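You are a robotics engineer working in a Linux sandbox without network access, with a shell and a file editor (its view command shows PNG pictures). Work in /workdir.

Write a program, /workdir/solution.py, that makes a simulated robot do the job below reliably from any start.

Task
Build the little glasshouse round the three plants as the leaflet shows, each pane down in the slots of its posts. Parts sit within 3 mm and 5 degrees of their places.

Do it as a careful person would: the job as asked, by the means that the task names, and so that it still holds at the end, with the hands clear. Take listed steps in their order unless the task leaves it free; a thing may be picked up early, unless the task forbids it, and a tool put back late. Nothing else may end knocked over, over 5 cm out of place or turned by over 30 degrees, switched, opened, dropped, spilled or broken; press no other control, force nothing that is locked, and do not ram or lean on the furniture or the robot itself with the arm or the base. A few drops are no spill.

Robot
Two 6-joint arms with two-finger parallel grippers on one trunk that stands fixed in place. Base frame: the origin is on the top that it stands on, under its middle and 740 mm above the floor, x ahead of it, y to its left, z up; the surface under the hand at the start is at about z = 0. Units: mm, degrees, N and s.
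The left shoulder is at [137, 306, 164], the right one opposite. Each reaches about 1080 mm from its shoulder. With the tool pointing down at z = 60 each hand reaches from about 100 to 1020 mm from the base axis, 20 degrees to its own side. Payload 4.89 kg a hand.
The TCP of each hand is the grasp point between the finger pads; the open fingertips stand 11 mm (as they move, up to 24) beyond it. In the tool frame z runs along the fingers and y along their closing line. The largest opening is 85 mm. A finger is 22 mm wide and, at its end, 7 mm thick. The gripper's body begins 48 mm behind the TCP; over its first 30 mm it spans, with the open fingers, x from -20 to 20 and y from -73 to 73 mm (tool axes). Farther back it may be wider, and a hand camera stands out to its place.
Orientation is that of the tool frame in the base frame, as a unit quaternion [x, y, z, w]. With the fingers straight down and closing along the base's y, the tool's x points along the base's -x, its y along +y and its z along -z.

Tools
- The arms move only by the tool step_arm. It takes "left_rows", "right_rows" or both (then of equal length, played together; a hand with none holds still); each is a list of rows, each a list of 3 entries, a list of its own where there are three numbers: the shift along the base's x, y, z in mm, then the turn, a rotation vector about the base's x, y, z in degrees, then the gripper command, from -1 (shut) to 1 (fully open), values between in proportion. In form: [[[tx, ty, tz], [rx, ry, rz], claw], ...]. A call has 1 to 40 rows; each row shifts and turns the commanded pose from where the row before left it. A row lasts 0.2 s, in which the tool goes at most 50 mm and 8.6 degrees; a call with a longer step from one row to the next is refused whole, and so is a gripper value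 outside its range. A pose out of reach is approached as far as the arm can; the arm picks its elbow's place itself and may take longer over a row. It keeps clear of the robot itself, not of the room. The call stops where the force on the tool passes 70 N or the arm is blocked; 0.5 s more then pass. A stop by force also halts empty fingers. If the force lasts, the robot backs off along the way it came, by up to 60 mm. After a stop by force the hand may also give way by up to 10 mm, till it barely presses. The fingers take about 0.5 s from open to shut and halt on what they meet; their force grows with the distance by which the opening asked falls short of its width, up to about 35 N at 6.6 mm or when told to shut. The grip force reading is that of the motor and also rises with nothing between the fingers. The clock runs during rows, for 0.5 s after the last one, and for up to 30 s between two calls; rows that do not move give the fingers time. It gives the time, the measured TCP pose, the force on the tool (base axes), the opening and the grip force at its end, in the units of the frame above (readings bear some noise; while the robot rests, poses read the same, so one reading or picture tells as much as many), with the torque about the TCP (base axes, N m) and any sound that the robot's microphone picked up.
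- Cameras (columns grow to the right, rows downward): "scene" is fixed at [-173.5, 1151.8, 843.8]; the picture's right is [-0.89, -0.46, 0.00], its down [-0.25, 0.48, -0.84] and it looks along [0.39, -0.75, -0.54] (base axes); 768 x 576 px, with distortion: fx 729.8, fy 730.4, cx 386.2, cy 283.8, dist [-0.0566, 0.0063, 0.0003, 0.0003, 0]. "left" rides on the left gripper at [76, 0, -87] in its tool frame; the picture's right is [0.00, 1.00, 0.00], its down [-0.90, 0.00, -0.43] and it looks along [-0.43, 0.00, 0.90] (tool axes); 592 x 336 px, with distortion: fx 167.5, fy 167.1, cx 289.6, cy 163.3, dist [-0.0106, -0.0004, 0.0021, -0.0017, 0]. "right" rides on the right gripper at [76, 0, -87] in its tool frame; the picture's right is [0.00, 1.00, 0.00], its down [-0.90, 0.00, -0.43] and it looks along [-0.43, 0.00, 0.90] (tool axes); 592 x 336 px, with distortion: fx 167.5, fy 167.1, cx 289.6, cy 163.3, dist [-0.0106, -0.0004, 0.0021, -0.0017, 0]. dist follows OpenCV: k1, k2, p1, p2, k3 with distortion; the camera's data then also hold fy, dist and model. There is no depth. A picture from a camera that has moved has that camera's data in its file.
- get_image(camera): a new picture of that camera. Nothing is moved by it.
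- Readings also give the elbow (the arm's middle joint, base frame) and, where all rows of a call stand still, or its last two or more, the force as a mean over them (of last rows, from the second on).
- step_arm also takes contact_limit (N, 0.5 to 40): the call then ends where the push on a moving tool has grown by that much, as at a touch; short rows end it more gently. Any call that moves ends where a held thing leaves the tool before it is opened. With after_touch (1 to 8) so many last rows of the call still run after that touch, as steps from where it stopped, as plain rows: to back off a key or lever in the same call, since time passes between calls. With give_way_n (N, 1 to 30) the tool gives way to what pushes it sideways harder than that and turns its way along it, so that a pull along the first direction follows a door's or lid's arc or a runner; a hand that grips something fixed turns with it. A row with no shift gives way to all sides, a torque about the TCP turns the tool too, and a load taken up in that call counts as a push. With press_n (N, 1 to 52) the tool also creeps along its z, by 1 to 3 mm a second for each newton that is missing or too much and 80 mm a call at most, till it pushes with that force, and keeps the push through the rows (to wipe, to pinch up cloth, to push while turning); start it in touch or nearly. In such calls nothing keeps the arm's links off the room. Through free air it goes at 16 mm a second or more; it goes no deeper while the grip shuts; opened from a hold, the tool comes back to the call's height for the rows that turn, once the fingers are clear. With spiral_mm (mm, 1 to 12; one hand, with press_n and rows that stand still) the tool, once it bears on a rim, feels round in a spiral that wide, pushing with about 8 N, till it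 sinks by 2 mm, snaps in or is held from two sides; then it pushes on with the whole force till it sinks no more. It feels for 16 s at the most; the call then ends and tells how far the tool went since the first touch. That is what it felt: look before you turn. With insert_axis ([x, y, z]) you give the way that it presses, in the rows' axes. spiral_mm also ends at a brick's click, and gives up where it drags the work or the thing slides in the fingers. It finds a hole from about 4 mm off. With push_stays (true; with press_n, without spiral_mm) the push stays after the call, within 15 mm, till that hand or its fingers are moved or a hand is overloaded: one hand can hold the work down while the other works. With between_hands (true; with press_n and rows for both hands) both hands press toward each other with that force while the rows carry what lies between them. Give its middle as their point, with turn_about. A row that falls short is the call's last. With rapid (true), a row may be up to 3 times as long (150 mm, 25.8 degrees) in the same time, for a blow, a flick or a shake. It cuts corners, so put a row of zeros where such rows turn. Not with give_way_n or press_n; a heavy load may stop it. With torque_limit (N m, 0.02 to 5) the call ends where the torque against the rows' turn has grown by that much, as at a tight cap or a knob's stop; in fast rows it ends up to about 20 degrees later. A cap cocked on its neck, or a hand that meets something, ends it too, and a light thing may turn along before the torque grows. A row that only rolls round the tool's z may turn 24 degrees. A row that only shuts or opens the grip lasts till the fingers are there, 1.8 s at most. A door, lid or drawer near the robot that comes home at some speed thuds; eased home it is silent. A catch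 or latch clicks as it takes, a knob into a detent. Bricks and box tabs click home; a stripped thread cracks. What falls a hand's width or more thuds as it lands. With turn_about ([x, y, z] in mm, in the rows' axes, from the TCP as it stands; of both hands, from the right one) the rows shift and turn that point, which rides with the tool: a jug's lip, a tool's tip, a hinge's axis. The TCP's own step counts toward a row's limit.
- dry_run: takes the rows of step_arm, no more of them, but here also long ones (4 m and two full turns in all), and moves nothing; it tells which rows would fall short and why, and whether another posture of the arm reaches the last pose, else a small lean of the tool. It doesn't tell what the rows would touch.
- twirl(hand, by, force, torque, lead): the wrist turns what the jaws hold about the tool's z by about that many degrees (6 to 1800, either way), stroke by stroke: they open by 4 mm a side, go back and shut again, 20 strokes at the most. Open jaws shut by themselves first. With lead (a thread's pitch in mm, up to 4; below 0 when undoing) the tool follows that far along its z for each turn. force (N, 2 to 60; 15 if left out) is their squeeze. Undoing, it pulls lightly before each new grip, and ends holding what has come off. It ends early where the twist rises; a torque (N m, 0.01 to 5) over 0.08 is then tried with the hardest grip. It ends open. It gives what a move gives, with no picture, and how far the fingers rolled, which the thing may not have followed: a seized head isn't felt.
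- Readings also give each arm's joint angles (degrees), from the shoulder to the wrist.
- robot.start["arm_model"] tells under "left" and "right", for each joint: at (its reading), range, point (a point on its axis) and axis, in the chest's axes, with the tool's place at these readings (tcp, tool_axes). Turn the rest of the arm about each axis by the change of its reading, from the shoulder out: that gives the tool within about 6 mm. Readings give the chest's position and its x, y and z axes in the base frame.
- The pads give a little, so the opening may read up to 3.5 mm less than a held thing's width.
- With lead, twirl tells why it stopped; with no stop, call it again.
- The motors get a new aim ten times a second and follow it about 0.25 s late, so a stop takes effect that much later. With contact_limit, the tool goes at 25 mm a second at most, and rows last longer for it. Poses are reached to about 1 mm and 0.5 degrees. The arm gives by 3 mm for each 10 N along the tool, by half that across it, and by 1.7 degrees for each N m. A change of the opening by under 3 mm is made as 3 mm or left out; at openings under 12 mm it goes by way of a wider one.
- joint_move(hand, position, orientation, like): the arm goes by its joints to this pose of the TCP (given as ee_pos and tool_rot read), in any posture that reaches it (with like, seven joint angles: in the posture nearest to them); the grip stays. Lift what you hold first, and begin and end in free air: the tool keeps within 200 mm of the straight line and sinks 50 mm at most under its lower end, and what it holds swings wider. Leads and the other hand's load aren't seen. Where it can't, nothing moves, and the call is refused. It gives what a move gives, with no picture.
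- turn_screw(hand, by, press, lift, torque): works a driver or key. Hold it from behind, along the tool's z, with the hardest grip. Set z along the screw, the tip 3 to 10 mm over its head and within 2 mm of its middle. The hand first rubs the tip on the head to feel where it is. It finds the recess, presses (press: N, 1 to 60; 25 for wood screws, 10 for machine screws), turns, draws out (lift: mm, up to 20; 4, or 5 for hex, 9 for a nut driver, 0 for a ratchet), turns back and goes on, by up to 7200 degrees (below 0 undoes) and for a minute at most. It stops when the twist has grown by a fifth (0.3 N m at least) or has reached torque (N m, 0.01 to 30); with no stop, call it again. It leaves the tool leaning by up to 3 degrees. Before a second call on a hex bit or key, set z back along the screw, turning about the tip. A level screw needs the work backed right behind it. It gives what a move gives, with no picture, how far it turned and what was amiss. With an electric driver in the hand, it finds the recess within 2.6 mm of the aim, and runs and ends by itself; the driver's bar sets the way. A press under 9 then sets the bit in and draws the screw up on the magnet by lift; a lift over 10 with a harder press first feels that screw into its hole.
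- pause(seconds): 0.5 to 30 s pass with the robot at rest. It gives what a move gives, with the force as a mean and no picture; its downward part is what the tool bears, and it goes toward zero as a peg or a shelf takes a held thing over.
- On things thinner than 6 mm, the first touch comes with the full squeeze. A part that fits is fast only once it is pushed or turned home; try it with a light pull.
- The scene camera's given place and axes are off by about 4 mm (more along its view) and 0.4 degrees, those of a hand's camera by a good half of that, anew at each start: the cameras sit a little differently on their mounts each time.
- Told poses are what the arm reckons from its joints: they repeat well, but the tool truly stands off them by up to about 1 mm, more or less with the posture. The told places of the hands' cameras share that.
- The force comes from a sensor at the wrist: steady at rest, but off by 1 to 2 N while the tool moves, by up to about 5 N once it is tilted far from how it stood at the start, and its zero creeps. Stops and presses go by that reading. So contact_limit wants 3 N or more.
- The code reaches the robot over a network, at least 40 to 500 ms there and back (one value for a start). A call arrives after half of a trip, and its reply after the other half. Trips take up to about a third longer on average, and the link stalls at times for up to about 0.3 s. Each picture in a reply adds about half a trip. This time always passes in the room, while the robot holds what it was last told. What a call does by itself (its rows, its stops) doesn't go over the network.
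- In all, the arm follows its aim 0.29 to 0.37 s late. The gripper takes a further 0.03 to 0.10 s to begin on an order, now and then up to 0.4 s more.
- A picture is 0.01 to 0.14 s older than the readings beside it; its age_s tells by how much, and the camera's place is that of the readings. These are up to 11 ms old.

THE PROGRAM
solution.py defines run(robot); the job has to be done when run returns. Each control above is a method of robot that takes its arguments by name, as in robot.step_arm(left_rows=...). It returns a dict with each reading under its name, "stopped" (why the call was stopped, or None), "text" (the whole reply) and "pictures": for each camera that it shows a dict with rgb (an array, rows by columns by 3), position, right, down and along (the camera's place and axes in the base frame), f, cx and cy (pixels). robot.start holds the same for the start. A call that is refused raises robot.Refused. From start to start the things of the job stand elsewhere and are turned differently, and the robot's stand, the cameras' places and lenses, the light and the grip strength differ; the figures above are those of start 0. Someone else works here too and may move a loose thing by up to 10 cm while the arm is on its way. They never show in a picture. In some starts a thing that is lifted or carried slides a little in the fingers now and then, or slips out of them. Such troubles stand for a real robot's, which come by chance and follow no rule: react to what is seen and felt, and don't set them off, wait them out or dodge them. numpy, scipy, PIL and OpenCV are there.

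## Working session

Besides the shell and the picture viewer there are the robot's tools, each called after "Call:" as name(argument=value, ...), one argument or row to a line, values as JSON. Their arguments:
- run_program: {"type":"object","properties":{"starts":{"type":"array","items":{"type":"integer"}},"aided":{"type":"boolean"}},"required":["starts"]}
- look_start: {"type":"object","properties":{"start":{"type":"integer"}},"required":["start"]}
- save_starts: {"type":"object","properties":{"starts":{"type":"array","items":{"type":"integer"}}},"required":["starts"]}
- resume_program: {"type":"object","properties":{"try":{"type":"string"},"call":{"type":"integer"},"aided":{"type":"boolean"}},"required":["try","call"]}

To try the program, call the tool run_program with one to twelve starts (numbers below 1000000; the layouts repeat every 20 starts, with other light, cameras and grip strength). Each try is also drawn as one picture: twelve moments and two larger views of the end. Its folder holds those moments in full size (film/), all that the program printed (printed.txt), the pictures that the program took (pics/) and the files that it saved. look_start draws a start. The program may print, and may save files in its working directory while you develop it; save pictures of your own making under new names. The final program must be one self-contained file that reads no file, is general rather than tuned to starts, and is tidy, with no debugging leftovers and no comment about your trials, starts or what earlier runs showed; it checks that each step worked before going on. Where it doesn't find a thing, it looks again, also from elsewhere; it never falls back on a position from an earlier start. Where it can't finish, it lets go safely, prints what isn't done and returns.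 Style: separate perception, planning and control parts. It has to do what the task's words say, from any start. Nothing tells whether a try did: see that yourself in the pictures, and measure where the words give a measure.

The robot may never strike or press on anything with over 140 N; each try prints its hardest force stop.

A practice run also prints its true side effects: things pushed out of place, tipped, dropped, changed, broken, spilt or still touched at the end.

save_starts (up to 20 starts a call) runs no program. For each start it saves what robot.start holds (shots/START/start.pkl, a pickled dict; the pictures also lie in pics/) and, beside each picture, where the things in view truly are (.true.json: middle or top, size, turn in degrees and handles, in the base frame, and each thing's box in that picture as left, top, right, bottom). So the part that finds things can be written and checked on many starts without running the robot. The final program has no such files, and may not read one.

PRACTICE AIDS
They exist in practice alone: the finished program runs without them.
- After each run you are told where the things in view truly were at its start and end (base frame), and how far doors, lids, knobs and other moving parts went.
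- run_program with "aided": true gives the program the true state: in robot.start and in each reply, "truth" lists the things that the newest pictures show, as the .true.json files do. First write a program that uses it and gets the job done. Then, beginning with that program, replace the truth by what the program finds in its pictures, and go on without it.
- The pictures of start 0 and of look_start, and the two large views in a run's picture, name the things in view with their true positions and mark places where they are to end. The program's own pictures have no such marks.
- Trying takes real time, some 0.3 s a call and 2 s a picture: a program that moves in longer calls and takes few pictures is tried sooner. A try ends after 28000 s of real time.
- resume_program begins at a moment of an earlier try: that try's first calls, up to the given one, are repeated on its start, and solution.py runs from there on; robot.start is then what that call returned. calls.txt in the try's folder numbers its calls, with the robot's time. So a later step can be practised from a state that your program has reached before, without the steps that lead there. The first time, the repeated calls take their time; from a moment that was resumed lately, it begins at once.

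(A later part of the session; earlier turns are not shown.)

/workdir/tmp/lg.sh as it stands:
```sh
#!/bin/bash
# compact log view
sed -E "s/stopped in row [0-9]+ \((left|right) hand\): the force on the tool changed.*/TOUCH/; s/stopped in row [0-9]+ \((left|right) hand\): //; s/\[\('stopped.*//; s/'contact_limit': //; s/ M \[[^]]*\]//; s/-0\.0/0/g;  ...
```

```bash
cd /workdir && tmp/lg.sh 016_start52 130 | grep -A100 "STEP 11" | grep -v "plinth "; tmp/lg.sh 016_start50 130 | grep -A12 "STEP 11" | grep -v "plinth " | head -16; tail -1 runs/016_start54/log.txt; for d in runs/01[3456]_*; do echo -n "$d: "; grep AIM $d/log.txt | grep -E "post|roof" | sed -E 's/.*in_hand \[[^,]*, [^,]*, ([^,]*),.*/\1/' | tr '\n' ' '; grep -E "TOUCH|force on" $d/log.txt | grep -E "'contact_limit': (7|5)" | sed -E 's/.*\} \[[^,]*, [^,]*, ([^]]*)\].*/\1/' | tr '\n' ' '; echo; done | cut -c1-170
```

```text
STEP 11 eaves frame left t 596.8
  sight moved 1.3 err [-0.4 -0.4 0.2]
  sight moved 0.9 err [0.2 0.2 0.2]
  fit grip agree 0.79 [0 1.2 0 0 0 0.1]
  fit held agree 0.85 [1.0 0 -6.7 -0.2 2.1 0.5]
  SETBACK the eaves frame has swung round in the fingers
  AIM eaves frame err [4.1 0 -37.9] 2.6 tilt 19 in_hand [0 -53.8 -25.5 0 0 0.1]
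    call l t 649.9 {8.0} [121.7 -180.4 32.6] F [-0.7 1.2 -0.2] gap 12.0 TOUCH
    call l t 655.2 {5} [121.6 -180.2 32.9] F [-0.1 1.1 1.1] gap 12.0 TOUCH
STEP 11 eaves frame left t 658.0
  sight moved 2.8 err [0 -0.9 0.3]
  sight moved 1.1 err [0.5 -0.1 0.2]
  SETBACK the fingers did not close on the eaves frame
STEP 11 eaves frame left t 686.9
  sight moved 90.0 err [-0.5 0.4 -0.2]
  SETBACK the eaves frame has been moved
STEP 11 eaves frame left t 691.0
  sight moved 1.1 err [-0.2 -0.7 -0.2]
  sight moved 1.1 err [0.4 0.1 -0.2]
  fit grip agree 0.67 [-0.4 -0.6 0 0 0 -0.2]
  fit held agree 0.85 [1.2 1.9 -9.1 0 4.1 1.0]
  SETBACK the eaves frame has swung round in the fingers
    call l t 728.6 {} [88.4 -109.7 260.2] F [0.3 1.7 -1.3] gap 12.0 the arm was blocked; the commanded pose is now the measure [('
    call l t 737.4 {5} [89.2 -109.7 180.8] F [-0.7 1.1 -1.4] gap 12.0  [('stops so far' 1)]
    call l t 744.8 {5} [90 -110.4 120.4] F [-0.2 0.7 -1.7] gap 12.0 TOUCH
STEP 11 eaves frame left t 747.7
  sight moved 92.4 err [-1.0 0.1 -0.4]
  SETBACK the eaves frame has been moved
STEP 11 eaves frame left t 757.9
  sight moved 0.4 err [-0.7 0.3 -0.4]
  sight moved 1.3 err [0.3 1.0 -0.6]
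  fit grip agree 0.62 [1.4 0.9 0 0 0 0]
  fit held agree 0.63 [-2.3 -0.1 0.6 -0.4 20.2 0.2]
  AIM eaves frame err [-0.7 -0.5 -0.6] -1.2 tilt 0 in_hand [1.5 55.8 -24.8 -0.4 0.2 0.1]
    call l t 797.0 {8.0} [268.9 -56.0 149.8] F [-0.1 1.1 0.3] gap 12.0 TOUCH
  fit done agree 0.93 [0.2 0 0.2 0.3 -0.3 0.1]
  DONE eaves frame true [0 0 0] -1.0 tilt 0
STEP 12 roof left t 803.6
  sight moved 3.0 err [-0.2 0.4 0.5]
  sight moved 0.8 err [0.5 0.3 0.4]
  fit grip agree 0.85 [0 0.3 0 0 0 0.1]
  fit held agree 0.79 [-0.6 -0.3 -0.3 0 0.6 -0.1]
  AIM roof err [0.2 0.5 -0.1] -0.7 tilt 0 in_hand [-0.6 0.1 -84.3 0 0.6 0]
    call l t 840.6 {8.0} [278.6 -0.7 216.7] F [-2.3 1.0 -0.5] gap 14.0 TOUCH
  fit done agree 0.66 [1.0 -0.1 0.6 0.6 -0.4 -0.9]
  DONE roof true [0 0 0] -1.0 tilt 0
END t 846.9 cpu 47 pictures 85 elbow -433.0
STEP 11 eaves frame left t 585.7
  sight moved 4.0 err [-1.6 -0.4 0.1]
  sight moved 1.7 err [0.1 -0.7 0.1]
  fit grip agree 0.42 [0.3 -0.8 0 0 0 -0.1]
  fit held agree 0.74 [-0.9 0.4 3.3 -4.5 20.8 1.7]
  SETBACK the eaves frame has swung round in the fingers
  AIM eaves frame err [-0.6 0.7 -1.5] -0.3 tilt 0 in_hand [0.3 54.2 -25.5 0 0 -0.1]
    call l t 632.2 {8.0} [169.3 -226.2 26.2] F [0.3 -0.3 0.1] gap 12.1 TOUCH
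    call l t 633.1 {5} [169.4 -226.3 26.2] F [0.4 0.6 3.8] gap 12.1  
STEP 11 eaves frame left t 635.6
  sight moved 1.4 err [-1.7 -0.7 -0.3]
  sight moved 1.6 err [-0.2 -0.9 -0.4]
  fit grip agree 0.70 [0.9 0.7 0 0 0 -0.1]
  fit held agree 0.61 [-2.4 0 0.1 0 20.8 0]
  AIM eaves frame err [-1.1 -1.3 -1.2] 0.1 tilt 0 in_hand [1.1 55.7 -25.5 0 0.8 -0.1]
    call l t 683.2 {8.0} [236.6 -41.2 150.2] F [0.6 0.3 1.0] gap 12.1 TOUCH
END t 877.4 cpu 43 pictures 86 elbow -433.1
runs/013_start20: -100.9 -101.1 -101.0 -100.6 -83.3 48.3 48.0 48.8 
runs/013_start22: -101.5 -101.3 -101.6 -101.2 -101.2 48.5 48.0 47.5 
runs/013_start23: -103.5 -101.2 -100.9 -104.5 -82.7 48.1 48.8 48.1 
runs/013_start24: -102.7 -100.5 -102.5 -101.3 -82.2 48.0 48.6 50.1 49.1 
runs/014_start24: -100.2 -100.3 -101.1 -99.5 -82.6 53.7 52.9 48.3 54.3 53.4 114.8 113.8 118.7 118.6 114.9 
runs/015_start48: -100.8 -100.3 -100.3 -100.3 -90.6 48.2 48.5 48.7 113.4 113.8 113.9 133.5 133.5 
runs/015_start49: -100.5 -101.1 -101.2 -101.4 -84.5 48.3 48.5 48.9 114.2 114.4 113.5 113.9 
runs/015_start50: -113.4 -100.4 -101.1 -100.4 -100.6 -101.2 -110.6 -111.3 -110.7 -120.8 -112.7 66.8 66.5 66.6 66.4 66.6 66.7 66.3 66.5 66.4 66.5 42.4 42.4 52.8 47.8 66.3 
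runs/015_start51: -99.9 -100.1 -100.8 -99.9 -84.7 48.9 48.4 48.1 114.4 114.3 114.5 114.5 
runs/015_start52: -100.1 -99.7 -99.8 -100.2 -84.3 -84.4 -90.2 47.8 47.6 47.7 114.1 114.1 114.3 114.2 
runs/015_start53: -100.3 -99.5 -100.1 -99.4 -85.2 48.7 48.4 48.2 114.0 114.2 114.2 114.7 
runs/015_start54: -101.3 -100.3 -100.3 -100.6 49.3 48.9 48.2 113.8 114.3 113.7 115.2 
runs/015_start55: 48.2 
runs/015_start56: -100.7 -100.7 -100.8 -101.2 -85.3 48.6 48.2 48.3 114.1 114.3 114.5 114.6 
runs/015_start57: -99.3 -100.4 -100.1 -100.0 -100.4 -100.4 -100.8 -101.0 -84.8 48.4 48.1 48.2 113.4 114.1 113.0 114.0 
runs/015_start58: -100.9 -99.9 -99.8 -101.6 -85.0 48.5 48.3 48.5 113.6 113.2 114.3 113.7 
runs/015_start59: -100.8 -101.1 -101.0 -100.5 -84.7 48.2 47.9 48.0 114.9 114.5 221.0 220.8 113.4 114.7 
runs/016_start50: -102.2 -100.5 -100.7 -101.4 -90.6 48.6 48.4 48.3 114.0 114.6 113.9 119.7 119.6 
runs/016_start52: -99.7 -100.0 -100.9 -100.7 -84.3 47.5 48.5 48.6 114.1 114.0 113.7 113.8 32.9 120.4 
runs/016_start54: -100.2 -100.0 -107.7 -116.3 -115.8 -100.2 -99.6 -100.3 -84.4 47.9 47.7 52.5 46.4 113.8 114.1 113.7 118.9 118.6 
```

```bash
cd /workdir && ls . src dev tmp runs 2>/dev/null | head -120 && cat mk.sh && wc -l src/* && cat src/a_head.py src/b_shapes.py
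```

```text
.:
dev
mk.sh
pics
runs
shots
solution.py
src
start0
tmp

dev:
e1.py
e2.py
explib.py
hooks.py
p1.py
p2.py
stats.py

runs:
002_start1
003_start3
004_start1
005_start3
006_start0
006_start1
006_start2
006_start4
006_start5
006_start7
007_start18
008_start20
008_start21
008_start22
008_start23
008_start24
008_start25
008_start26
008_start27
008_start28
008_start29
009_start30
009_start31
009_start32
009_start33
009_start34
009_start35
009_start36
009_start37
009_start38
009_start39
010_start20
010_start21
011_start20
011_start22
011_start23
011_start24
011_start25
011_start26
012_start20
013_start20
013_start22
013_start23
013_start24
014_start24
015_start48
015_start49
015_start50
015_start51
015_start52
015_start53
015_start54
015_start55
015_start56
015_start57
015_start58
015_start59
016_start50
016_start52
016_start54

src:
a_head.py
b_shapes.py
c_percept.py
d_plan.py
e_control.py
f_job.py

tmp:
a.png
b.png
cal.pkl
col.py
common.py
e1.py
e20.py
e21.py
e22.py
e23.py
ed.py
g2.py
g3.py
g4.py
geo.py
leaf.py
lg.sh
m.png
m0.png
m1.png
m2.png
m3.png
m4.png
mont.py
o1.txt
o2.txt
ov.py
par.sh
pv.py
#!/bin/bash
cd /workdir
if [ "$1" = final ]; then cat src/[a-z]_*.py > solution.py; else cat src/[a-z]_*.py dev/hooks.py $2 > solution.py; fi
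python -c "import solution" && wc -l solution.py
  129 src/a_head.py
  104 src/b_shapes.py
  291 src/c_percept.py
  251 src/d_plan.py
  121 src/e_control.py
  374 src/f_job.py
 1270 total
"""Builds the little glasshouse round its three plants.

The steps are those of the leaflet: pots, corner posts, long panes, short panes, eaves frame and
roof. Each part is found with a hand camera, measured again in the fingers, lowered into its
place by touch, and looked at once more before the next one is fetched.

Units are mm, degrees and N. A pose is a 4 x 4 matrix. A part's own frame has its origin under
its middle, with x along its length and z up. The hand's frame has its origin at the TCP, with
z up the wrist and y along the closing line, so that the camera rides on its -x side.
"""

import itertools
import math
from collections import Counter
from dataclasses import dataclass

import cv2
import numpy as np
from scipy.optimize import least_squares
from scipy.spatial.transform import Rotation

# ======================================================================================
# Geometry
# ======================================================================================


def pose(x=0.0, y=0.0, z=0.0, yaw=0.0):
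    return motion([x, y, z, 0, 0, yaw])


def motion(step):
    """The pose for a shift and a rotation vector, given as six numbers."""
    matrix = np.eye(4)
    matrix[:3, :3] = Rotation.from_rotvec(np.radians(step[3:])).as_matrix()
    matrix[:3, 3] = step[:3]
    return matrix


def turn_about(point, x=0.0, y=0.0):
    return pose(*point) @ motion([0, 0, 0, x, y, 0]) @ np.linalg.inv(pose(*point))


def difference(first, second):
    """The six numbers that lead from the first pose to the second, in the first one's axes."""
    step = np.linalg.inv(first) @ second
    return np.r_[step[:3, 3], np.degrees(Rotation.from_matrix(step[:3, :3]).as_rotvec())]


def apply(matrix, points):
    return np.asarray(points, float) @ matrix[:3, :3].T + matrix[:3, 3]


def yaw_of(matrix):
    return math.degrees(math.atan2(matrix[1, 0], matrix[0, 0]))


def tilt_of(matrix):
    return math.degrees(math.acos(min(1.0, matrix[2, 2])))


def at_height(matrix, z):
    return pose(z=z - matrix[2, 3]) @ matrix


def distance(first, second):
    """The level distance between two poses."""
    return float(np.linalg.norm(first[:2, 3] - second[:2, 3]))


def track(poses, spacing=30.0):
    """Closely spaced poses along the straight lines that join the given ones."""
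    dense = [poses[0]]
    for start, goal in zip(poses, poses[1:]):
        step = difference(start, goal)
        count = max(1, math.ceil(np.linalg.norm(step[:3]) / spacing))
        dense += [start @ motion(step * (k + 1) / count) for k in range(count)]
    return dense


def wrap(angle, period=360.0):
    return (angle + period / 2) % period - period / 2


def ramp(value, zero, one):
    return np.clip((value - zero) / (one - zero), 0.0, 1.0)


def line(start, end, spacing=4.0):
    """Samples along an edge: each row holds a point and the edge's direction."""
    start, end = np.array(start, float), np.array(end, float)
    length = np.linalg.norm(end - start)
    count = max(2, round(length / spacing))
    points = start + np.outer((np.arange(count) + 1) / (count + 1), end - start)
    return np.hstack([points, np.tile((end - start) / length, (count, 1))])


def outline(corners, z, spacing=4.0):
    pairs = zip(corners, corners[1:] + corners[:1])
    return np.vstack([line((*a, z), (*b, z), spacing) for a, b in pairs])


def mirrored(quarter):
    """The corners of a doubly symmetric polygon, from those in its first quadrant."""
    half = quarter + [(-x, y) for x, y in reversed(quarter)]
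    return half + [(-x, -y) for x, y in half]


def rectangle(half_x, half_y, z, spacing=4.0):
    return outline(mirrored([(half_x, half_y)]), z, spacing)


def circle(radius, z, count=32):
    angle = np.arange(count) * 2 * np.pi / count
    cos, sin, zero = np.cos(angle), np.sin(angle), np.zeros(count)
    return np.stack([radius * cos, radius * sin, zero + z, -sin, cos, zero], axis=1)


def area(half_x, half_y, z, spacing=8.0):
    """Points that cover a level rectangle."""
    xs, ys = (np.linspace(-h, h, 1 + round(2 * h / spacing)) for h in (half_x, half_y))
    return np.array([(x, y, z) for x in xs for y in ys])


def repeated(samples, offsets):
    """Copies of points or edge samples at several level offsets."""
    padding = samples.shape[1] - 2
    return np.vstack([samples + np.pad(np.array(o, float), (0, padding)) for o in offsets])


# ======================================================================================
# What the things look like
# ======================================================================================


@dataclass(eq=False)
class Shape:
    """The look of a thing, in its own frame."""

    edges: np.ndarray  # samples of the edges that show from above
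    patches: list  # (colour or "edge", weight, samples); a negative weight speaks against it
    period: float  # it looks the same after this turn; 0 if it is round
    foot: float = 0.0  # the height of its foot before the build
    edge_weight: float = 1.0  # how much the edges count beside the patches
    ink: tuple = None  # how the colour changes into the thing; its outlines run anticlockwise
    depth: float = 0.0  # how far that colour reaches down its sides


GREEN_INK = (-1.3, 2.0, -0.7)
SOCKETS = [(-85, -55), (85, -55), (85, 55), (-85, 55)]
WELLS = [(-52, 0), (0, 0), (52, 0)]
NAMEPLATE = line((-30, -75, 12), (30, -75, 12))[:, :3]

PLINTH = Shape(
    edges=rectangle(105, 75, 24),
    patches=[("slate", 1.0, area(95, 65, 24, 12)), ("slate", -1.0, rectangle(122, 92, 24, 12))],
    period=180,
)

LEAFLET_LEAN = 0.505  # how far its face leans back for each mm of height
LEAFLET = Shape(
    edges=np.vstack([line((0, -210, 0), (0, 210, 0), 10)]),
    patches=[("pale", 0.5, repeated(area(0, 200, z), [(12 + LEAFLET_LEAN * z, 0)])) for z in (0, 60)]
    + [("pale", -0.5, repeated(area(0, 200, 0), [(-14, 0)]))]
    + [("pale", -0.5, repeated(area(10, 5, 0), [(16, -226), (16, 226)]))],
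    period=360,
    edge_weight=0.5,
)


def pot_shape(own, ink):
    """A pot is told from the others by the colour of its wall, the white one by its plant."""
    wall, plant = np.vstack([circle(17, 12), circle(19, 28)]), area(8, 8, 52, 4)
    marks = [("maroon", 0.8, plant), ("yellow", 2.5, wall), ("blue", 3.0, wall)]
    patches = [(colour, weight * (1 if colour == own else -1), at) for colour, weight, at in marks]
    return Shape(circle(20, 45), patches + [("dark", 0.5, circle(17, 45))], period=0, ink=ink)


WHITE_POT = pot_shape("maroon", ink=(-0.5, -0.5, -0.5))
YELLOW_POT = pot_shape("yellow", ink=(-0.7, -0.4, 0.9))
BLUE_POT = pot_shape("blue", ink=(1.0, 0.0, -1.2))

POST_TOP = mirrored([(4.4, 3.2), (9.4, 3.2), (9.4, 9.4), (3.2, 9.4), (3.2, 4.4)])
POST_CORNERS = repeated(area(1, 1, 126, 2), [(0, 0)] + mirrored([(6.3, 6.3)]))
POST = Shape(
    edges=outline(POST_TOP, 126, 2),
    patches=[("metal", 0.5, POST_CORNERS), ("metal", -0.5, rectangle(16, 16, 126))],
    period=90,
    foot=7,
)
POST_FOOT = Shape(line((-10, 8, 0), (-10, -8, 0), 0.5), [], period=360, ink=(0.6, 0.6, 0.6))


def pane_shape(half_length):
    ends = [line((s * half_length, -s, 99), (s * half_length, s, 99), 0.25) for s in (-1, 1)]
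    rail = np.vstack([rectangle(half_length, 2, 99), *ends])
    beyond = repeated(area(6, 0, 99, 2), [(-half_length - 12, 0), (half_length + 12, 0)])
    patches = [
        ("green", 1.0, area(half_length - 2, 0, 99, 3)),
        ("green", -0.7, repeated(area(half_length, 0, 99), [(0, -8), (0, 8)])),
        ("green", -1.2, beyond),
        ("edge", 0.6, rectangle(half_length + 1, 3, 16)),  # its slot in the rack
    ]
    return Shape(rail, patches, period=180, foot=6, edge_weight=0.5, ink=GREEN_INK, depth=5.5)


LONG_PANE = pane_shape(79)
SHORT_PANE = pane_shape(49)

FRAME_OUTSIDE = [(91, 40.5), (99.5, 40.5), (99.5, 69.5), (70.5, 69.5), (70.5, 61)]
FRAME_INSIDE = [(79, 40.5), (70.5, 40.5), (70.5, 49)]
FRAME = Shape(
    edges=np.vstack([outline(mirrored(FRAME_OUTSIDE), 16), outline(mirrored(FRAME_INSIDE)[::-1], 16)]),
    patches=[
        ("green", 0.6, rectangle(85, 55, 16)),
        ("green", 0.4, repeated(area(8, 8, 16), SOCKETS)),
        ("green", -1.0, area(60, 32, 16)),
    ],
    period=180,
    edge_weight=0.5,
)

RIDGE = np.vstack([line((s * 36, y, 58.5), (s * 90, y, 58.5)) for s in (-1, 1) for y in (-3, 3)])
ROOF = Shape(
    edges=np.vstack([rectangle(94.7, 64.7, 12.7), RIDGE, rectangle(24.5, 6.6, 78, 3)]),
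    patches=[("yellow", 1.0, area(20, 3, 78, 4)), ("green", 1.0, rectangle(92, 62, 12.7))],
    period=180,
)

POST_TOPS = repeated(outline(POST_TOP, 132, 2), SOCKETS)
PLINTH_WITH_POSTS = Shape(np.vstack([PLINTH.edges, POST_TOPS]), [], period=180)
PLINTH_WITH_FRAME = Shape(np.vstack([PLINTH.edges, FRAME.edges + (0, 0, 124, 0, 0, 0)]), [], period=180)
```

```bash
cd /workdir && cat src/c_percept.py
```

```text
# ======================================================================================
# Perception
# ======================================================================================

WORK_AREA = ((70, 680), (-540, 540))  # the part of the table within the arms' reach
CAMERA_IN_HAND = (-76, 0, 87)
MOUNT_SPREAD = (3, 3, 3, 0.4, 0.4, 0.4)  # how far a camera may sit from its told pose
SHIFT_AND_TURN = (5, 5, 0, 0, 0, 15)  # how far a pose from a search may be off
FINGERTIP_ROW = 180  # the gripper shows only below this row of a hand camera's picture


class Camera:
    """A hand camera, with what has been learnt about its mount and its colour cast."""

    def __init__(self):
        self.mount = np.zeros(6)  # correction of its told pose, in its own axes
        self.calibrated = False
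        self.table_colours = []

    def table_colour(self):
        return np.median(self.table_colours, axis=0)


class View:
    """One picture of a hand camera."""

    def __init__(self, camera, picture, hand, gap):
        self.camera, self.picture, self.gap = camera, picture, gap
        self.position = apply(hand, CAMERA_IN_HAND)  # so that what is seen and the hand share a frame
        self.axes = np.array([picture[key] for key in ("right", "down", "along")], float)
        rgb = cv2.GaussianBlur(np.asarray(picture["rgb"], np.float32), (0, 0), 0.6)
        self._note_table_colour(rgb)
        self.image = ((rgb + 2) / (camera.table_colour() + 2)).astype(np.float32)
        self.slopes = [cv2.Scharr(self.image, -1, *order) / 32 for order in ((1, 0), (0, 1))]
        self.colours = self._classify()
        self.open_view = self._mask_gripper()

    def _note_table_colour(self, rgb):
        pixels = self.project(area(230, 450, 0, 10) + (330, 0, 0))
        inside = (pixels >= 0).all(axis=1) & (pixels < (rgb.shape[1], FINGERTIP_ROW)).all(axis=1)
        seen = rgb[pixels[inside, 1].astype(int), pixels[inside, 0].astype(int)]
        if len(seen) > 50:
            ranked = seen[np.argsort(seen.sum(axis=1))]
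            self.camera.table_colours.append(np.median(ranked[len(seen) // 2 :], axis=0))

    def _classify(self):
        """How well each pixel fits each colour, judged against the wood of the table."""
        red, green, blue = np.moveaxis(np.log(self.image), 2, 0)
        light, warm, tint = (red + green + blue) / 3, red - blue, green - (red + blue) / 2
        neutral = ramp(np.abs(tint + 0.03), 0.14, 0.07) * ramp(warm, -0.6, -0.45)
        return {
            "slate": neutral * ramp(warm, -0.12, -0.22) * ramp(light, -0.1, -0.3),
            "pale": neutral * ramp(warm, -0.06, -0.14) * ramp(light, -0.6, -0.35),
            "metal": neutral * ramp(warm, -0.06, -0.18) * ramp(light, -0.9, -0.6),
            "green": ramp(tint - 0.5 * np.maximum(warm, 0), 0.04, 0.16),
            "yellow": ramp(warm, 0.3, 0.6) * ramp(tint, 0.06, 0.16),
            "brass": ramp(warm, 0.1, 0.4),
            "blue": ramp(warm, -0.36, -0.52) * ramp(tint, 0.06, 0.0),
            "maroon": ramp(tint, -0.08, -0.18) * ramp(light, -0.4, -0.7),
            "dark": ramp(light, -0.3, -0.8),
        }

    def _mask_gripper(self):
        """1 where the picture shows the room, 0 on the gripper and along the border."""
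        mask = np.zeros(self.image.shape[:2], np.float32)
        mask[3:-3, 3:-3] = 1
        inner, top = 0.65 * self.gap, FINGERTIP_ROW
        finger = [(inner - 2, top), (inner + 22, top), (inner + 42, 224), (inner + 85, 226)]
        finger += [(250, 336), (0, 336), (0, 268), (inner - 2, 268)]
        middle = self.picture["cx"] + 1.3 * self.camera.mount[0]
        for side in (-1, 1):
            cv2.fillPoly(mask, [np.int32([(middle + side * u, v) for u, v in finger])], 0)
        return mask

    def project(self, points, mount=None):
        """The pixels of points in the base frame; points behind the camera land far outside."""
        mount = self.camera.mount if mount is None else mount
        local = apply(motion(mount), (points - self.position) @ self.axes.T)
        depth = np.maximum(local[..., 2], 1e-3)
        x, y = (np.clip(local[..., axis] / depth, -3, 3) for axis in (0, 1))
        k1, k2, p1, p2, k3 = self.picture["dist"]
        r2 = x * x + y * y
        radial = 1 + r2 * (k1 + r2 * (k2 + r2 * k3))
        u = x * radial + 2 * p1 * x * y + p2 * (r2 + 2 * x * x)
        v = y * radial + p1 * (r2 + 2 * y * y) + 2 * p2 * x * y
        lens = self.picture
        return np.stack([lens["f"] * u + lens["cx"], lens["fy"] * v + lens["cy"]], axis=-1)

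    def silhouette(self, shape, where):
        """A shape's edge samples, moved down to the lower edge of the sides that face the camera."""
        edges = shape.edges.copy()
        to_camera = apply(np.linalg.inv(where), self.position) - edges[:, :3]
        edges[np.cross(to_camera, edges[:, 3:])[:, 2] > 0, 2] -= shape.depth
        return edges

    def project_edges(self, edges, where):
        """The pixels and pixel normals of a thing's edge samples."""
        pixels = self.project(apply(where, edges[:, :3]))
        along = self.project(apply(where, edges[:, :3] + edges[:, 3:])) - pixels
        along /= np.linalg.norm(along, axis=1, keepdims=True) + 1e-9
        return pixels, along[:, ::-1] * (1, -1)

    def contrast(self, pixels, normals, ink):
        """The change of colour per pixel along the normals: towards the ink's, or else any."""
        by_u, by_v = (sample(slope, pixels, cv2.INTER_CUBIC) for slope in self.slopes)
        change = by_u * normals[..., :1] + by_v * normals[..., 1:]
        return np.linalg.norm(change, axis=-1) if ink is None else change @ ink

    def nearest_edges(self, pixels, normals, ink, reach):
        """For each sample, the strongest edge within reach along its normal, and its contrast."""
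        offsets = np.arange(-reach, reach + 0.1, 0.25)
        probes = pixels[:, None] + normals[:, None] * offsets[:, None]
        profile = self.contrast(probes, normals[:, None], ink)
        peak = profile.argmax(axis=1)
        inner = np.clip(peak, 1, len(offsets) - 2)
        before, top, after = (profile[np.arange(len(peak)), inner + k] for k in (-1, 0, 1))
        bend = np.minimum(before - 2 * top + after, -1e-6)
        offset = offsets[inner] + 0.25 * np.clip(0.5 * (before - after) / bend, -1, 1)
        return pixels + normals * offset[:, None], top * (peak == inner)

    def shows(self, pixels):
        return sample(self.open_view, pixels) > 0.99

    def share(self, colour, points):
        """How much of the given points has this colour, or None if they are out of sight."""
        pixels = self.project(points)
        shown = self.shows(pixels)
        return float(sample(self.colours[colour], pixels)[shown].mean()) if shown.any() else None


def sample(image, pixels, interpolation=cv2.INTER_LINEAR):
    grid = np.float32(pixels if pixels.ndim == 3 else pixels[None])
    values = cv2.remap(image, grid, None, interpolation)
    return values if pixels.ndim == 3 else values[0]


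def edge_field(image):
    """Two maps that tell the direction of the edges in an image, as its doubled angle."""
    by_x, by_y = (cv2.Scharr(image, -1, *order) / 32 for order in ((1, 0), (0, 1)))
    xx, yy, xy = ((a * b).sum(axis=2) for a, b in ((by_x, by_x), (by_y, by_y), (by_x, by_y)))
    scale = xx + yy + 0.04**2
    return {"cos": (yy - xx) / scale, "sin": -2 * xy / scale}


def level_maps(views, xs, ys, z, names):
    """Maps of a level plane seen from above, as the mean over all views that show each spot."""
    points = np.stack([*np.meshgrid(xs, ys), np.full((len(ys), len(xs)), z)], axis=-1)
    sums, count = dict.fromkeys(names, 0), 0
    for view in views:
        pixels = view.project(points)
        shown = np.float32(view.shows(pixels))
        maps = edge_field(sample(view.image, pixels)) if "cos" in names else {}
        for name in names:
            layer = maps[name] if name in maps else sample(view.colours[name], pixels)
            sums[name] = sums[name] + layer * shown
        count = count + shown
    return {name: np.float32(total / np.maximum(count, 1)) for name, total in sums.items()}


def template(shape, yaw):
    """What speaks for a shape at this yaw, as (map name, height, level points, weights)."""
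    terms = []
    for look, weight, points in [("edge", shape.edge_weight, shape.edges), *shape.patches]:
        weights = np.full(len(points), weight / len(points))
        if look == "edge":
            angle = 2 * (np.arctan2(points[:, 4], points[:, 3]) + math.radians(yaw))
            terms += [("cos", weights * np.cos(angle), points), ("sin", weights * np.sin(angle), points)]
        else:
            terms.append((look, weights, points))
    for name, weights, points in terms:
        for z in np.unique(points[:, 2]):
            level = points[:, 2] == z
            yield name, z, apply(pose(yaw=yaw), points[level, :3])[:, :2], weights[level]


def search(shape, views, region, step, foot=None, yaws=None):
    """The best upright poses of a shape within a region, as (score, pose), best first."""
    foot = shape.foot if foot is None else foot
    wanted, radius = {}, 0
    for name, z, points, _ in template(shape, 0):
        wanted.setdefault(z, set()).add(name)
        radius = max(radius, np.linalg.norm(points, axis=1).max())
    if yaws is None:
        yaws = np.arange(0, shape.period or 1, math.degrees(min(1.5 * step / radius, 0.15)))
    margin = math.ceil(radius / step) + 1
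    xs, ys = (low + step * np.arange(-margin, (high - low) / step + margin) for low, high in region)
    maps = {z: level_maps(views, xs, ys, foot + z, names) for z, names in wanted.items()}

    scores = []
    for yaw in yaws:
        score = 0
        for name, z, points, weights in template(shape, yaw):
            cells = np.round(points / step).astype(int) + margin
            kernel = np.zeros((2 * margin + 1, 2 * margin + 1), np.float32)
            np.add.at(kernel, (cells[:, 1], cells[:, 0]), weights)
            score = score + cv2.matchTemplate(maps[z][name], kernel, cv2.TM_CCORR)
        scores.append(score)
    best, best_yaw = np.max(scores, axis=0), np.asarray(yaws)[np.argmax(scores, axis=0)]

    window = np.ones((2 * round(15 / step) + 1,) * 2, np.uint8)
    rows, columns = np.nonzero(best >= cv2.dilate(best, window))
    peaks = sorted(zip(rows, columns), key=lambda cell: -best[cell])[:12]
    return [
        (float(best[r, c]), pose(xs[c + margin], ys[r + margin], foot, best_yaw[r, c]))
        for r, c in peaks
    ]


def around(where, radius):
    return [(middle - radius, middle + radius) for middle in where[:2, 3]]


def fit(shape, views, guess, spread, mount_spread=(0,) * 6, reaches=(3, 2, 1.5), masked=True):
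    """Refines a pose so that the edge samples lie on the edges in the pictures.

    The spreads say how far each of the six numbers of the pose, and of the camera's mount, may
    be off; a zero holds it. Returns the pose, the mount and the share of samples that agree.
    """
    scale = np.r_[spread, mount_spread].astype(float)
    free = scale > 0

    def unpack(values):
        steps = np.zeros(12)
        steps[free] = values * scale[free]
        return guess @ motion(steps[:6]), views[0].camera.mount + steps[6:]

    def misses(values, matches):
        where, mount = unpack(values)
        return [
            ((view.project(apply(where, points), mount) - targets) * normals).sum(axis=1)
            for view, points, targets, normals, _ in matches
        ]

    def residuals(values, matches, weights):
        return np.r_[np.concatenate(misses(values, matches)) * weights, values]

    values = np.zeros(free.sum())
    for reach in reaches:
        where, mount = unpack(values)
        matches = []
        for view in views:
            edges = view.silhouette(shape, where)
            _, normals = view.project_edges(edges, where)
            pixels = view.project(apply(where, edges[:, :3]), mount)
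            shown = view.shows(pixels) | (not masked)
            if shown.any():
                targets, contrast = view.nearest_edges(pixels[shown], normals[shown], shape.ink, reach)
                matches.append((view, edges[shown, :3], targets, normals[shown], contrast))
        if not matches:
            return guess, views[0].camera.mount, 0.0
        contrast = np.concatenate([match[-1] for match in matches])
        for _ in range(3):
            miss = np.concatenate(misses(values, matches))
            weights = 1.5 * ramp(contrast, 0.01, 0.08) / np.sqrt(1 + (miss / (0.3 * reach)) ** 2)
            values = least_squares(residuals, values, args=(matches, weights), max_nfev=4).x
    agree = (np.abs(np.concatenate(misses(values, matches))) < 0.7) & (contrast > 0.02)
    return (*unpack(values), agree.sum() / max(len(agree), len(shape.edges) / 4))


def best_fit(shape, view, guesses, spread, **options):
    """The best of the fits from several guesses, as (pose, share that agrees)."""
    fits = [fit(shape, [view], guess, spread, **options) for guess in guesses]
    where, _, agree = max(fits, key=lambda result: result[2])
    return where, agree


def fit_with_mount(shape, views, guess):
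    """Fits a pose and the camera's mount together; returns both and the share that agrees."""
    camera, fits = views[0].camera, []
    for x, y in itertools.product((0, -4, 4), repeat=2):
        camera.mount = np.array([x, y, 0, 0, 0, 0], float)
        fits.append(fit(shape, views, guess, SHIFT_AND_TURN, MOUNT_SPREAD, reaches=(4, 3, 2, 1.5)))
    camera.mount = np.zeros(6)
    return max(fits, key=lambda result: result[2])


def nameplate_side(views, plinth):
    """The plinth's pose with its nameplate towards -y, or None if the views leave that open."""
    options, shares = [plinth, plinth @ pose(yaw=180)], []
    for option in options:
        seen = []
        for view in views:
            to_camera = apply(np.linalg.inv(option), view.position) - NAMEPLATE.mean(axis=0)
            pixels_high = -16 * view.picture["f"] * to_camera[1] / (to_camera @ to_camera)
            if pixels_high > 2:
                seen.append(view.share("brass", apply(option, NAMEPLATE)))
        seen = [share for share in seen if share is not None]
        shares.append(np.mean(seen) if seen else 0.45)
    return options[np.argmax(shares)] if abs(shares[0] - shares[1]) > 0.25 else None
```

```bash
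cd /workdir && cat src/d_plan.py src/e_control.py
```

```text
# ======================================================================================
# Planning
# ======================================================================================

CRUISE_HEIGHT = 265  # of the TCP; whatever it holds then passes over everything else
TURNING_ZONE = ((280, -230), (480, 300))  # here a held part can swing clear of the robot
WRIST_RANGE = 163  # how far the hand may turn from the arm's heading
ELBOW_LIMIT = -475  # the least y of an elbow that keeps it off the wall on the right
WIDE_OPEN = 85
PADS = (0, 0, -18)  # where the fingertips bear on what they hold


@dataclass(eq=False)
class Part:
    """A kind of part, and how it is handled."""

    name: str
    shape: Shape
    top: np.ndarray  # points on its upper surface
    least_score: float  # that a search must give it from close by
    grips: list  # poses of the hand in the part's frame
    opening: float  # of the fingers, to reach round it and to let it go
    width: float  # what the opening reads while it is held
    entry: float  # how deep it goes into its seat
    play: tuple  # how far it may shift and turn in the fingers, as far as the camera can tell
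    closing: float = 0.0  # the opening that is asked for to hold it
    push: float = 8.0  # N
    covers: bool = False  # whether it hides the plinth from a camera above it

    @property
    def slack(self):
        """Up to this height above its seat it is surely in it, and not on its rim."""
        return min(0.55 * self.entry, 20)


def pot(name, shape):
    handling = dict(opening=62, width=43, entry=18, play=(0, 0.5, 0, 0, 0, 0), closing=39, push=7)
    return Part(name, shape, area(20, 20, 65), 1.1, [pose(z=42)], **handling)


def pane(name, shape, half_length):
    handling = dict(opening=14, width=4, entry=108, play=(0, 1, 0, 0, 0, 1), push=5)
    return Part(name, shape, area(half_length, 2, 99), 0.5, [pose(z=90)], **handling)


POTS = [pot("white pot", WHITE_POT), pot("yellow pot", YELLOW_POT), pot("blue pot", BLUE_POT)]
CORNER_POST = Part(
    name="corner post",
    shape=POST,
    top=area(10, 10, 126),
    least_score=0.7,
    grips=[pose(z=101)],
    opening=40,
    width=20,
    entry=18,
    play=(0, 0.7, 5, 0, 0, 0.5),
)
LONG_WALL = pane("long pane", LONG_PANE, 79)
SHORT_WALL = pane("short pane", SHORT_PANE, 49)
EAVES_FRAME = Part(
    name="eaves frame",
    shape=FRAME,
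    top=area(99, 69, 16),
    least_score=0.7,
    grips=[pose(y=55, z=25.5), pose(y=-55, z=25.5)],
    opening=36,
    width=12,
    entry=8,
    play=(1, 1, 5, 5, 5, 1),
    covers=True,
)
GABLED_ROOF = Part(
    name="roof",
    shape=ROOF,
    top=np.vstack([area(95, 65, 35), area(95, 30, 60), area(25, 7, 78)]),
    least_score=0.9,
    grips=[pose(z=84)],
    opening=40,
    width=14,
    entry=7,
    play=(1, 1, 5, 2, 2, 1),
    covers=True,
)
PLINTH_TOP = area(105, 75, 24)
LEAFLET_FACE = np.vstack([area(0, 210, z) + (LEAFLET_LEAN * z, 0, 0) for z in range(0, 270, 15)])


@dataclass(eq=False)
class Step:
    """One step of the leaflet."""

    part: Part
    place: np.ndarray  # in the plinth's frame
    guide: Shape  # what shows where that place is, once the earlier steps are done


STEPS = [
    *[Step(part, pose(*well, 6), PLINTH) for part, well in zip(POTS, WELLS)],
    *[Step(CORNER_POST, pose(*socket, 6), PLINTH) for socket in SOCKETS],
    *[Step(LONG_WALL, pose(0, y, 24), PLINTH_WITH_POSTS) for y in (-55, 55)],
    *[Step(SHORT_WALL, pose(x, 0, 24, 90), PLINTH_WITH_POSTS) for x in (-85, 85)],
    Step(EAVES_FRAME, pose(z=124), PLINTH_WITH_POSTS),
    Step(GABLED_ROOF, pose(z=133), PLINTH_WITH_FRAME),
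]


@dataclass(eq=False)
class Item:
    """A part where it was last seen."""

    part: Part
    pose: np.ndarray

    def top(self):
        return apply(self.pose, self.part.top)


class Reach:
    """What the geometry of one arm allows."""

    WRIST_OFFSET, WRIST_BACK, WRIST_ABOVE = 133.3, 100, 242
    SHOULDER_HEIGHT, UPPER_ARM, FOREARM, STRETCHED = 164, 425, 392, 805

    def __init__(self, side):
        self.side, self.base = side, np.array([60.0, 420.0 * side])

    def heading(self, where):
        """The hand's yaw at this spot when the wrist is in the middle of its range."""
        x, y = where[:2, 3] - self.base
        offset = math.asin(min(1.0, self.WRIST_OFFSET / math.hypot(x, y)))
        return math.degrees(math.atan2(y, x) + self.side * offset)

    def wrist_turn(self, hand):
        return wrap(yaw_of(hand) - self.heading(hand))

    def _wrist_ahead(self, hand):
        """How far the wrist stands ahead of the shoulder, for an upright hand."""
        radius = np.linalg.norm(hand[:2, 3] - self.base)
        return math.sqrt(max(0.0, radius**2 - self.WRIST_OFFSET**2)) - self.WRIST_BACK

    def elbow_y(self, hand):
        ahead, rise = self._wrist_ahead(hand), hand[2, 3] + self.WRIST_ABOVE - self.SHOULDER_HEIGHT
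        span = math.hypot(ahead, rise)
        cosine = (self.UPPER_ARM**2 + span**2 - self.FOREARM**2) / (2 * self.UPPER_ARM * span)
        out = self.UPPER_ARM * math.cos(math.atan2(rise, ahead) + math.acos(min(1.0, cosine)))
        return self.base[1] + out * math.sin(math.radians(self.heading(hand)))

    def spares_wall(self, poses):
        return all(self.elbow_y(hand) > ELBOW_LIMIT for hand in track(poses))

    def cruise(self, hand):
        """The upright hand at cruise height, or as high as the arm gets at this spot."""
        rise = math.sqrt(max(0.0, self.STRETCHED**2 - self._wrist_ahead(hand) ** 2))
        height = min(CRUISE_HEIGHT, self.SHOULDER_HEIGHT + rise - self.WRIST_ABOVE)
        return pose(*hand[:2, 3], height, yaw_of(hand))

    def route(self, start, goal):
        """Poses that lead up from the start, across, and to cruise height above the goal."""
        turn = self.wrist_turn(goal) - self.wrist_turn(start)
        if distance(start, goal) < 130 and abs(turn) < 25:
            return [self.cruise(start), self.cruise(goal)]
        (leaving, first), (arriving, last) = self._way_out(start), self._way_out(goal)
        count = max(1, math.ceil(abs(last[2] - first[2]) / 60))
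        turning = [pose(x, y, CRUISE_HEIGHT, yaw) for x, y, yaw in np.linspace(first, last, count + 1)]
        return leaving + turning + arriving[::-1]

    def _way_out(self, hand):
        """Poses on the way to the turning zone, and the x, y and unwrapped yaw on arrival."""
        spot = np.clip(hand[:2, 3], *TURNING_ZONE)
        heading = self.heading(pose(*spot))
        yaw = self.heading(hand) + self.wrist_turn(hand)
        first = np.r_[hand[:2, 3], yaw]
        last = np.r_[spot, np.clip(yaw, heading - WRIST_RANGE, heading + WRIST_RANGE)]
        x, y, yaw = first + (last - first) * 50 / max(50.0, distance(hand, pose(*spot)))
        return [self.cruise(hand), self.cruise(pose(x, y, 0, yaw))], last


def clearance(hand, opening, obstacles):
    """The least distance between obstacle points and a hand that comes straight down."""
    boxes = [  # middle in x, half sizes in x and y, lower end
        (0, 11, opening / 2 + 14, -24),  # fingers
        (0, 20, opening / 2 + 31, 18),  # knuckles
        (0, 40, opening / 5 + 55, 45),  # body
        (-72, 33, 30, 65),  # camera
    ]
    x, y, z = apply(np.linalg.inv(hand), obstacles).T
    return min(
        np.max([np.abs(x - middle) - half_x, np.abs(y) - half_y, low - z], axis=0).min()
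        for middle, half_x, half_y, low in boxes
    )


def low_route(route, obstacles):
    """The route for a hand with a pot, brought as far down as the things below it allow."""
    rings = [(50, -42), (80, 18), (130, 45)]  # out to each radius, the lower end of pot or hand
    hands = track([at_height(hand, 0) for hand in route])
    spots = np.array([hand[:2, 3] for hand in hands])
    away = np.linalg.norm(spots[:, None] - obstacles[:, :2], axis=2)
    least = np.full(len(spots), PLINTH_TOP[0, 2] - rings[0][1])
    for radius, low in rings:
        least = np.maximum(least, np.where(away < radius, obstacles[:, 2] - low, 0).max(axis=1))
    apart = np.linalg.norm(spots[:, None] - spots, axis=2)
    heights = 20 + (least - 1.5 * np.maximum(apart - 30, 0)).max(axis=1)
    return [at_height(hand, min(z, CRUISE_HEIGHT)) for hand, z in zip(hands, heights)]


def equivalents(where, period):
    """The poses in which a part looks the same."""
    return [where @ pose(yaw=yaw) for yaw in np.arange(0, 360, period or 10)]


def ranked_poses(reach, options, grip, opening, obstacles):
    """The best few poses of a part for the hand's room and its wrist, as (merit, pose)."""
    ranked = []
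    for option in options:
        turn = abs(reach.wrist_turn(option @ grip))
        room = clearance(option @ grip, opening, obstacles)
        if turn < WRIST_RANGE:
            ranked.append((min(room, 40) + 5 * min(room - 5, 0) - 0.03 * turn, option))
    return sorted(ranked, key=lambda entry: -entry[0])[:4]


def transfers(reach, item, place, round_item, round_place):
    """Ways to take an item to its place, best first, as (its pose, grip, its pose in place)."""
    part, ways = item.part, []
    for grip in part.grips:
        sources = equivalents(item.pose, part.shape.period)
        targets = equivalents(place, part.shape.period or 180)
        pairs = itertools.product(
            ranked_poses(reach, sources, grip, part.opening, round_item),
            ranked_poses(reach, targets, grip, part.opening, round_place),
        )
        ways += [(a + b, source, grip, target) for (a, source), (b, target) in pairs]
    return [way[1:] for way in sorted(ways, key=lambda way: -way[0])]


def survey_poses(again):
    """Hand poses whose pictures together cover the work area; other ones for a second round."""
    spots = [(520, 330, 0), (330, 330, 15), (320, 60, 15), (300, -210, 15), (500, -210, 0), (520, 60, 0)]
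    shift = (-25, -50, -30) if again else (0, 0, 0)
    return [motion(np.r_[np.add((x, y, 330), shift), 0, pitch, 0]) for x, y, pitch in spots]


def calibration_poses(reach, plinth):
    """For each side of the plinth, poses that look across it; the first shows its face too."""
    sides = [plinth @ pose(z=175, yaw=yaw) for yaw in (0, 90, 180, 270)]
    offsets = [(30,), (-110, -80, 30)] * 2
    ordered = sorted(zip(sides, offsets), key=lambda entry: reach.wrist_turn(entry[0]))
    return [[side @ pose(x=x) for x in options] for side, options in ordered]


# ======================================================================================
# Control
# ======================================================================================

TOOL_TO_HAND = np.diag([-1.0, 1.0, -1.0])
PARKING_WAY = [(480, 60, 400, 0), (380, 70, 600, -30), (200, 150, 680, -40)]  # for the left arm


class Setback(Exception):
    """Something did not go as planned; the step may be tried again."""


class Arm:
    """One arm with its gripper and camera."""

    def __init__(self, robot, name):
        self.robot, self.name, self.reading = robot, name, robot.start
        self.reach = Reach(side=1 if name == "left" else -1)
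        self.camera = Camera()
        self.opening = WIDE_OPEN
        self.bumps = 0

    @property
    def pose(self):
        matrix = pose(*self.reading[f"{self.name}_ee_pos"])
        tool = Rotation.from_quat(self.reading[f"{self.name}_tool_rot"])
        matrix[:3, :3] = tool.as_matrix() @ TOOL_TO_HAND
        return matrix

    @property
    def gap(self):
        return self.reading[f"{self.name}_finger_gap"]

    def look(self):
        picture = self.robot.get_image(camera=self.name)["pictures"][self.name]
        return View(self.camera, picture, self.pose, self.gap)

    def _row(self, step=(0,) * 6):
        claw = min(1.0, self.opening / 42.6 - 1)
        return [[float(v) for v in step[:3]], [float(v) for v in step[3:]], claw]

    def _rows(self, poses, stride=40, turn=8):
        rows = []
        for start, goal in zip([self.pose, *poses], poses):
            shift = goal[:3, 3] - start[:3, 3]
            spin = Rotation.from_matrix(goal[:3, :3] @ start[:3, :3].T).as_rotvec(degrees=True)
            count = math.ceil(max(np.linalg.norm(shift) / stride, np.linalg.norm(spin) / turn))
            track = np.round(np.linspace(0, np.r_[shift, spin], count + 1), 1)
            rows += [self._row(step) for step in np.diff(track, axis=0) if step.any()]
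        return rows

    def _play(self, rows, **options):
        """Plays rows; returns why they were stopped, or None."""
        for first in range(0, len(rows), 40):
            batch = {f"{self.name}_rows": rows[first : first + 40]}
            self.reading = self.robot.step_arm(**batch, **options)
            if self.reading["stopped"]:
                return self.reading["stopped"]
        return None

    def can_follow(self, poses):
        if not self.reach.spares_wall([self.pose, *poses]):
            return False
        rows = self._rows(poses, stride=200, turn=65)
        reply = self.robot.dry_run(**{f"{self.name}_rows": rows[:40] or [self._row()]})
        return not any("short" in key for key in reply)

    def move(self, *poses, stride=40):
        """Goes through free air."""
        if not self.reach.spares_wall([self.pose, *poses]):
            raise Setback(f"the {self.name} elbow would come too near the wall")
        stopped = self._play(self._rows(poses, stride) + [self._row()])
        if stopped and "left the tool" in stopped:
            raise Setback("a part has slipped out of the fingers")
        if stopped:
            self.bumps += 1
            raise Setback(f"the {self.name} arm was {stopped}")
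        if np.linalg.norm(difference(self.pose, poses[-1])[:3]) > 10:
            raise Setback(f"the {self.name} arm fell short of its goal")

    def travel(self, goal):
        """Goes by way of cruise height to above the goal."""
        self.move(*self.reach.route(self.pose, goal))

    def align(self, goal):
        """Takes out the last fraction of a millimetre."""
        for _ in range(4):
            error = np.abs(difference(self.pose, goal))
            if (error < (0.35, 0.35, 0.8, 0.2, 0.2, 0.2)).all():
                return
            self._play(self._rows([goal]) or [self._row()])

    def lower(self, height, force, stride=2):
        """Goes straight down to a height; returns whether a touch stopped it before."""
        rows = self._rows([at_height(self.pose, height)], stride)
        return self._play(rows, contact_limit=force) is not None

    def press(self, force, **options):
        self._play([self._row()] * 5, press_n=force, **options)

    def set_opening(self, opening):
        if opening != self.opening:
            self.opening = opening
            self._play([self._row()])

    def holds(self, part):
        return abs(self.gap - part.width) < 2.2

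    def _parking_way(self):
        side = self.reach.side
        return [pose(x, side * y, z, side * yaw) for x, y, z, yaw in PARKING_WAY]

    def park(self):
        """Folds the arm up high, out of the other one's way."""
        way = self._parking_way()
        self.move(*self.reach.route(self.pose, way[0])[:-2], *way)

    def unpark(self):
        self.move(*self._parking_way()[::-1])
```

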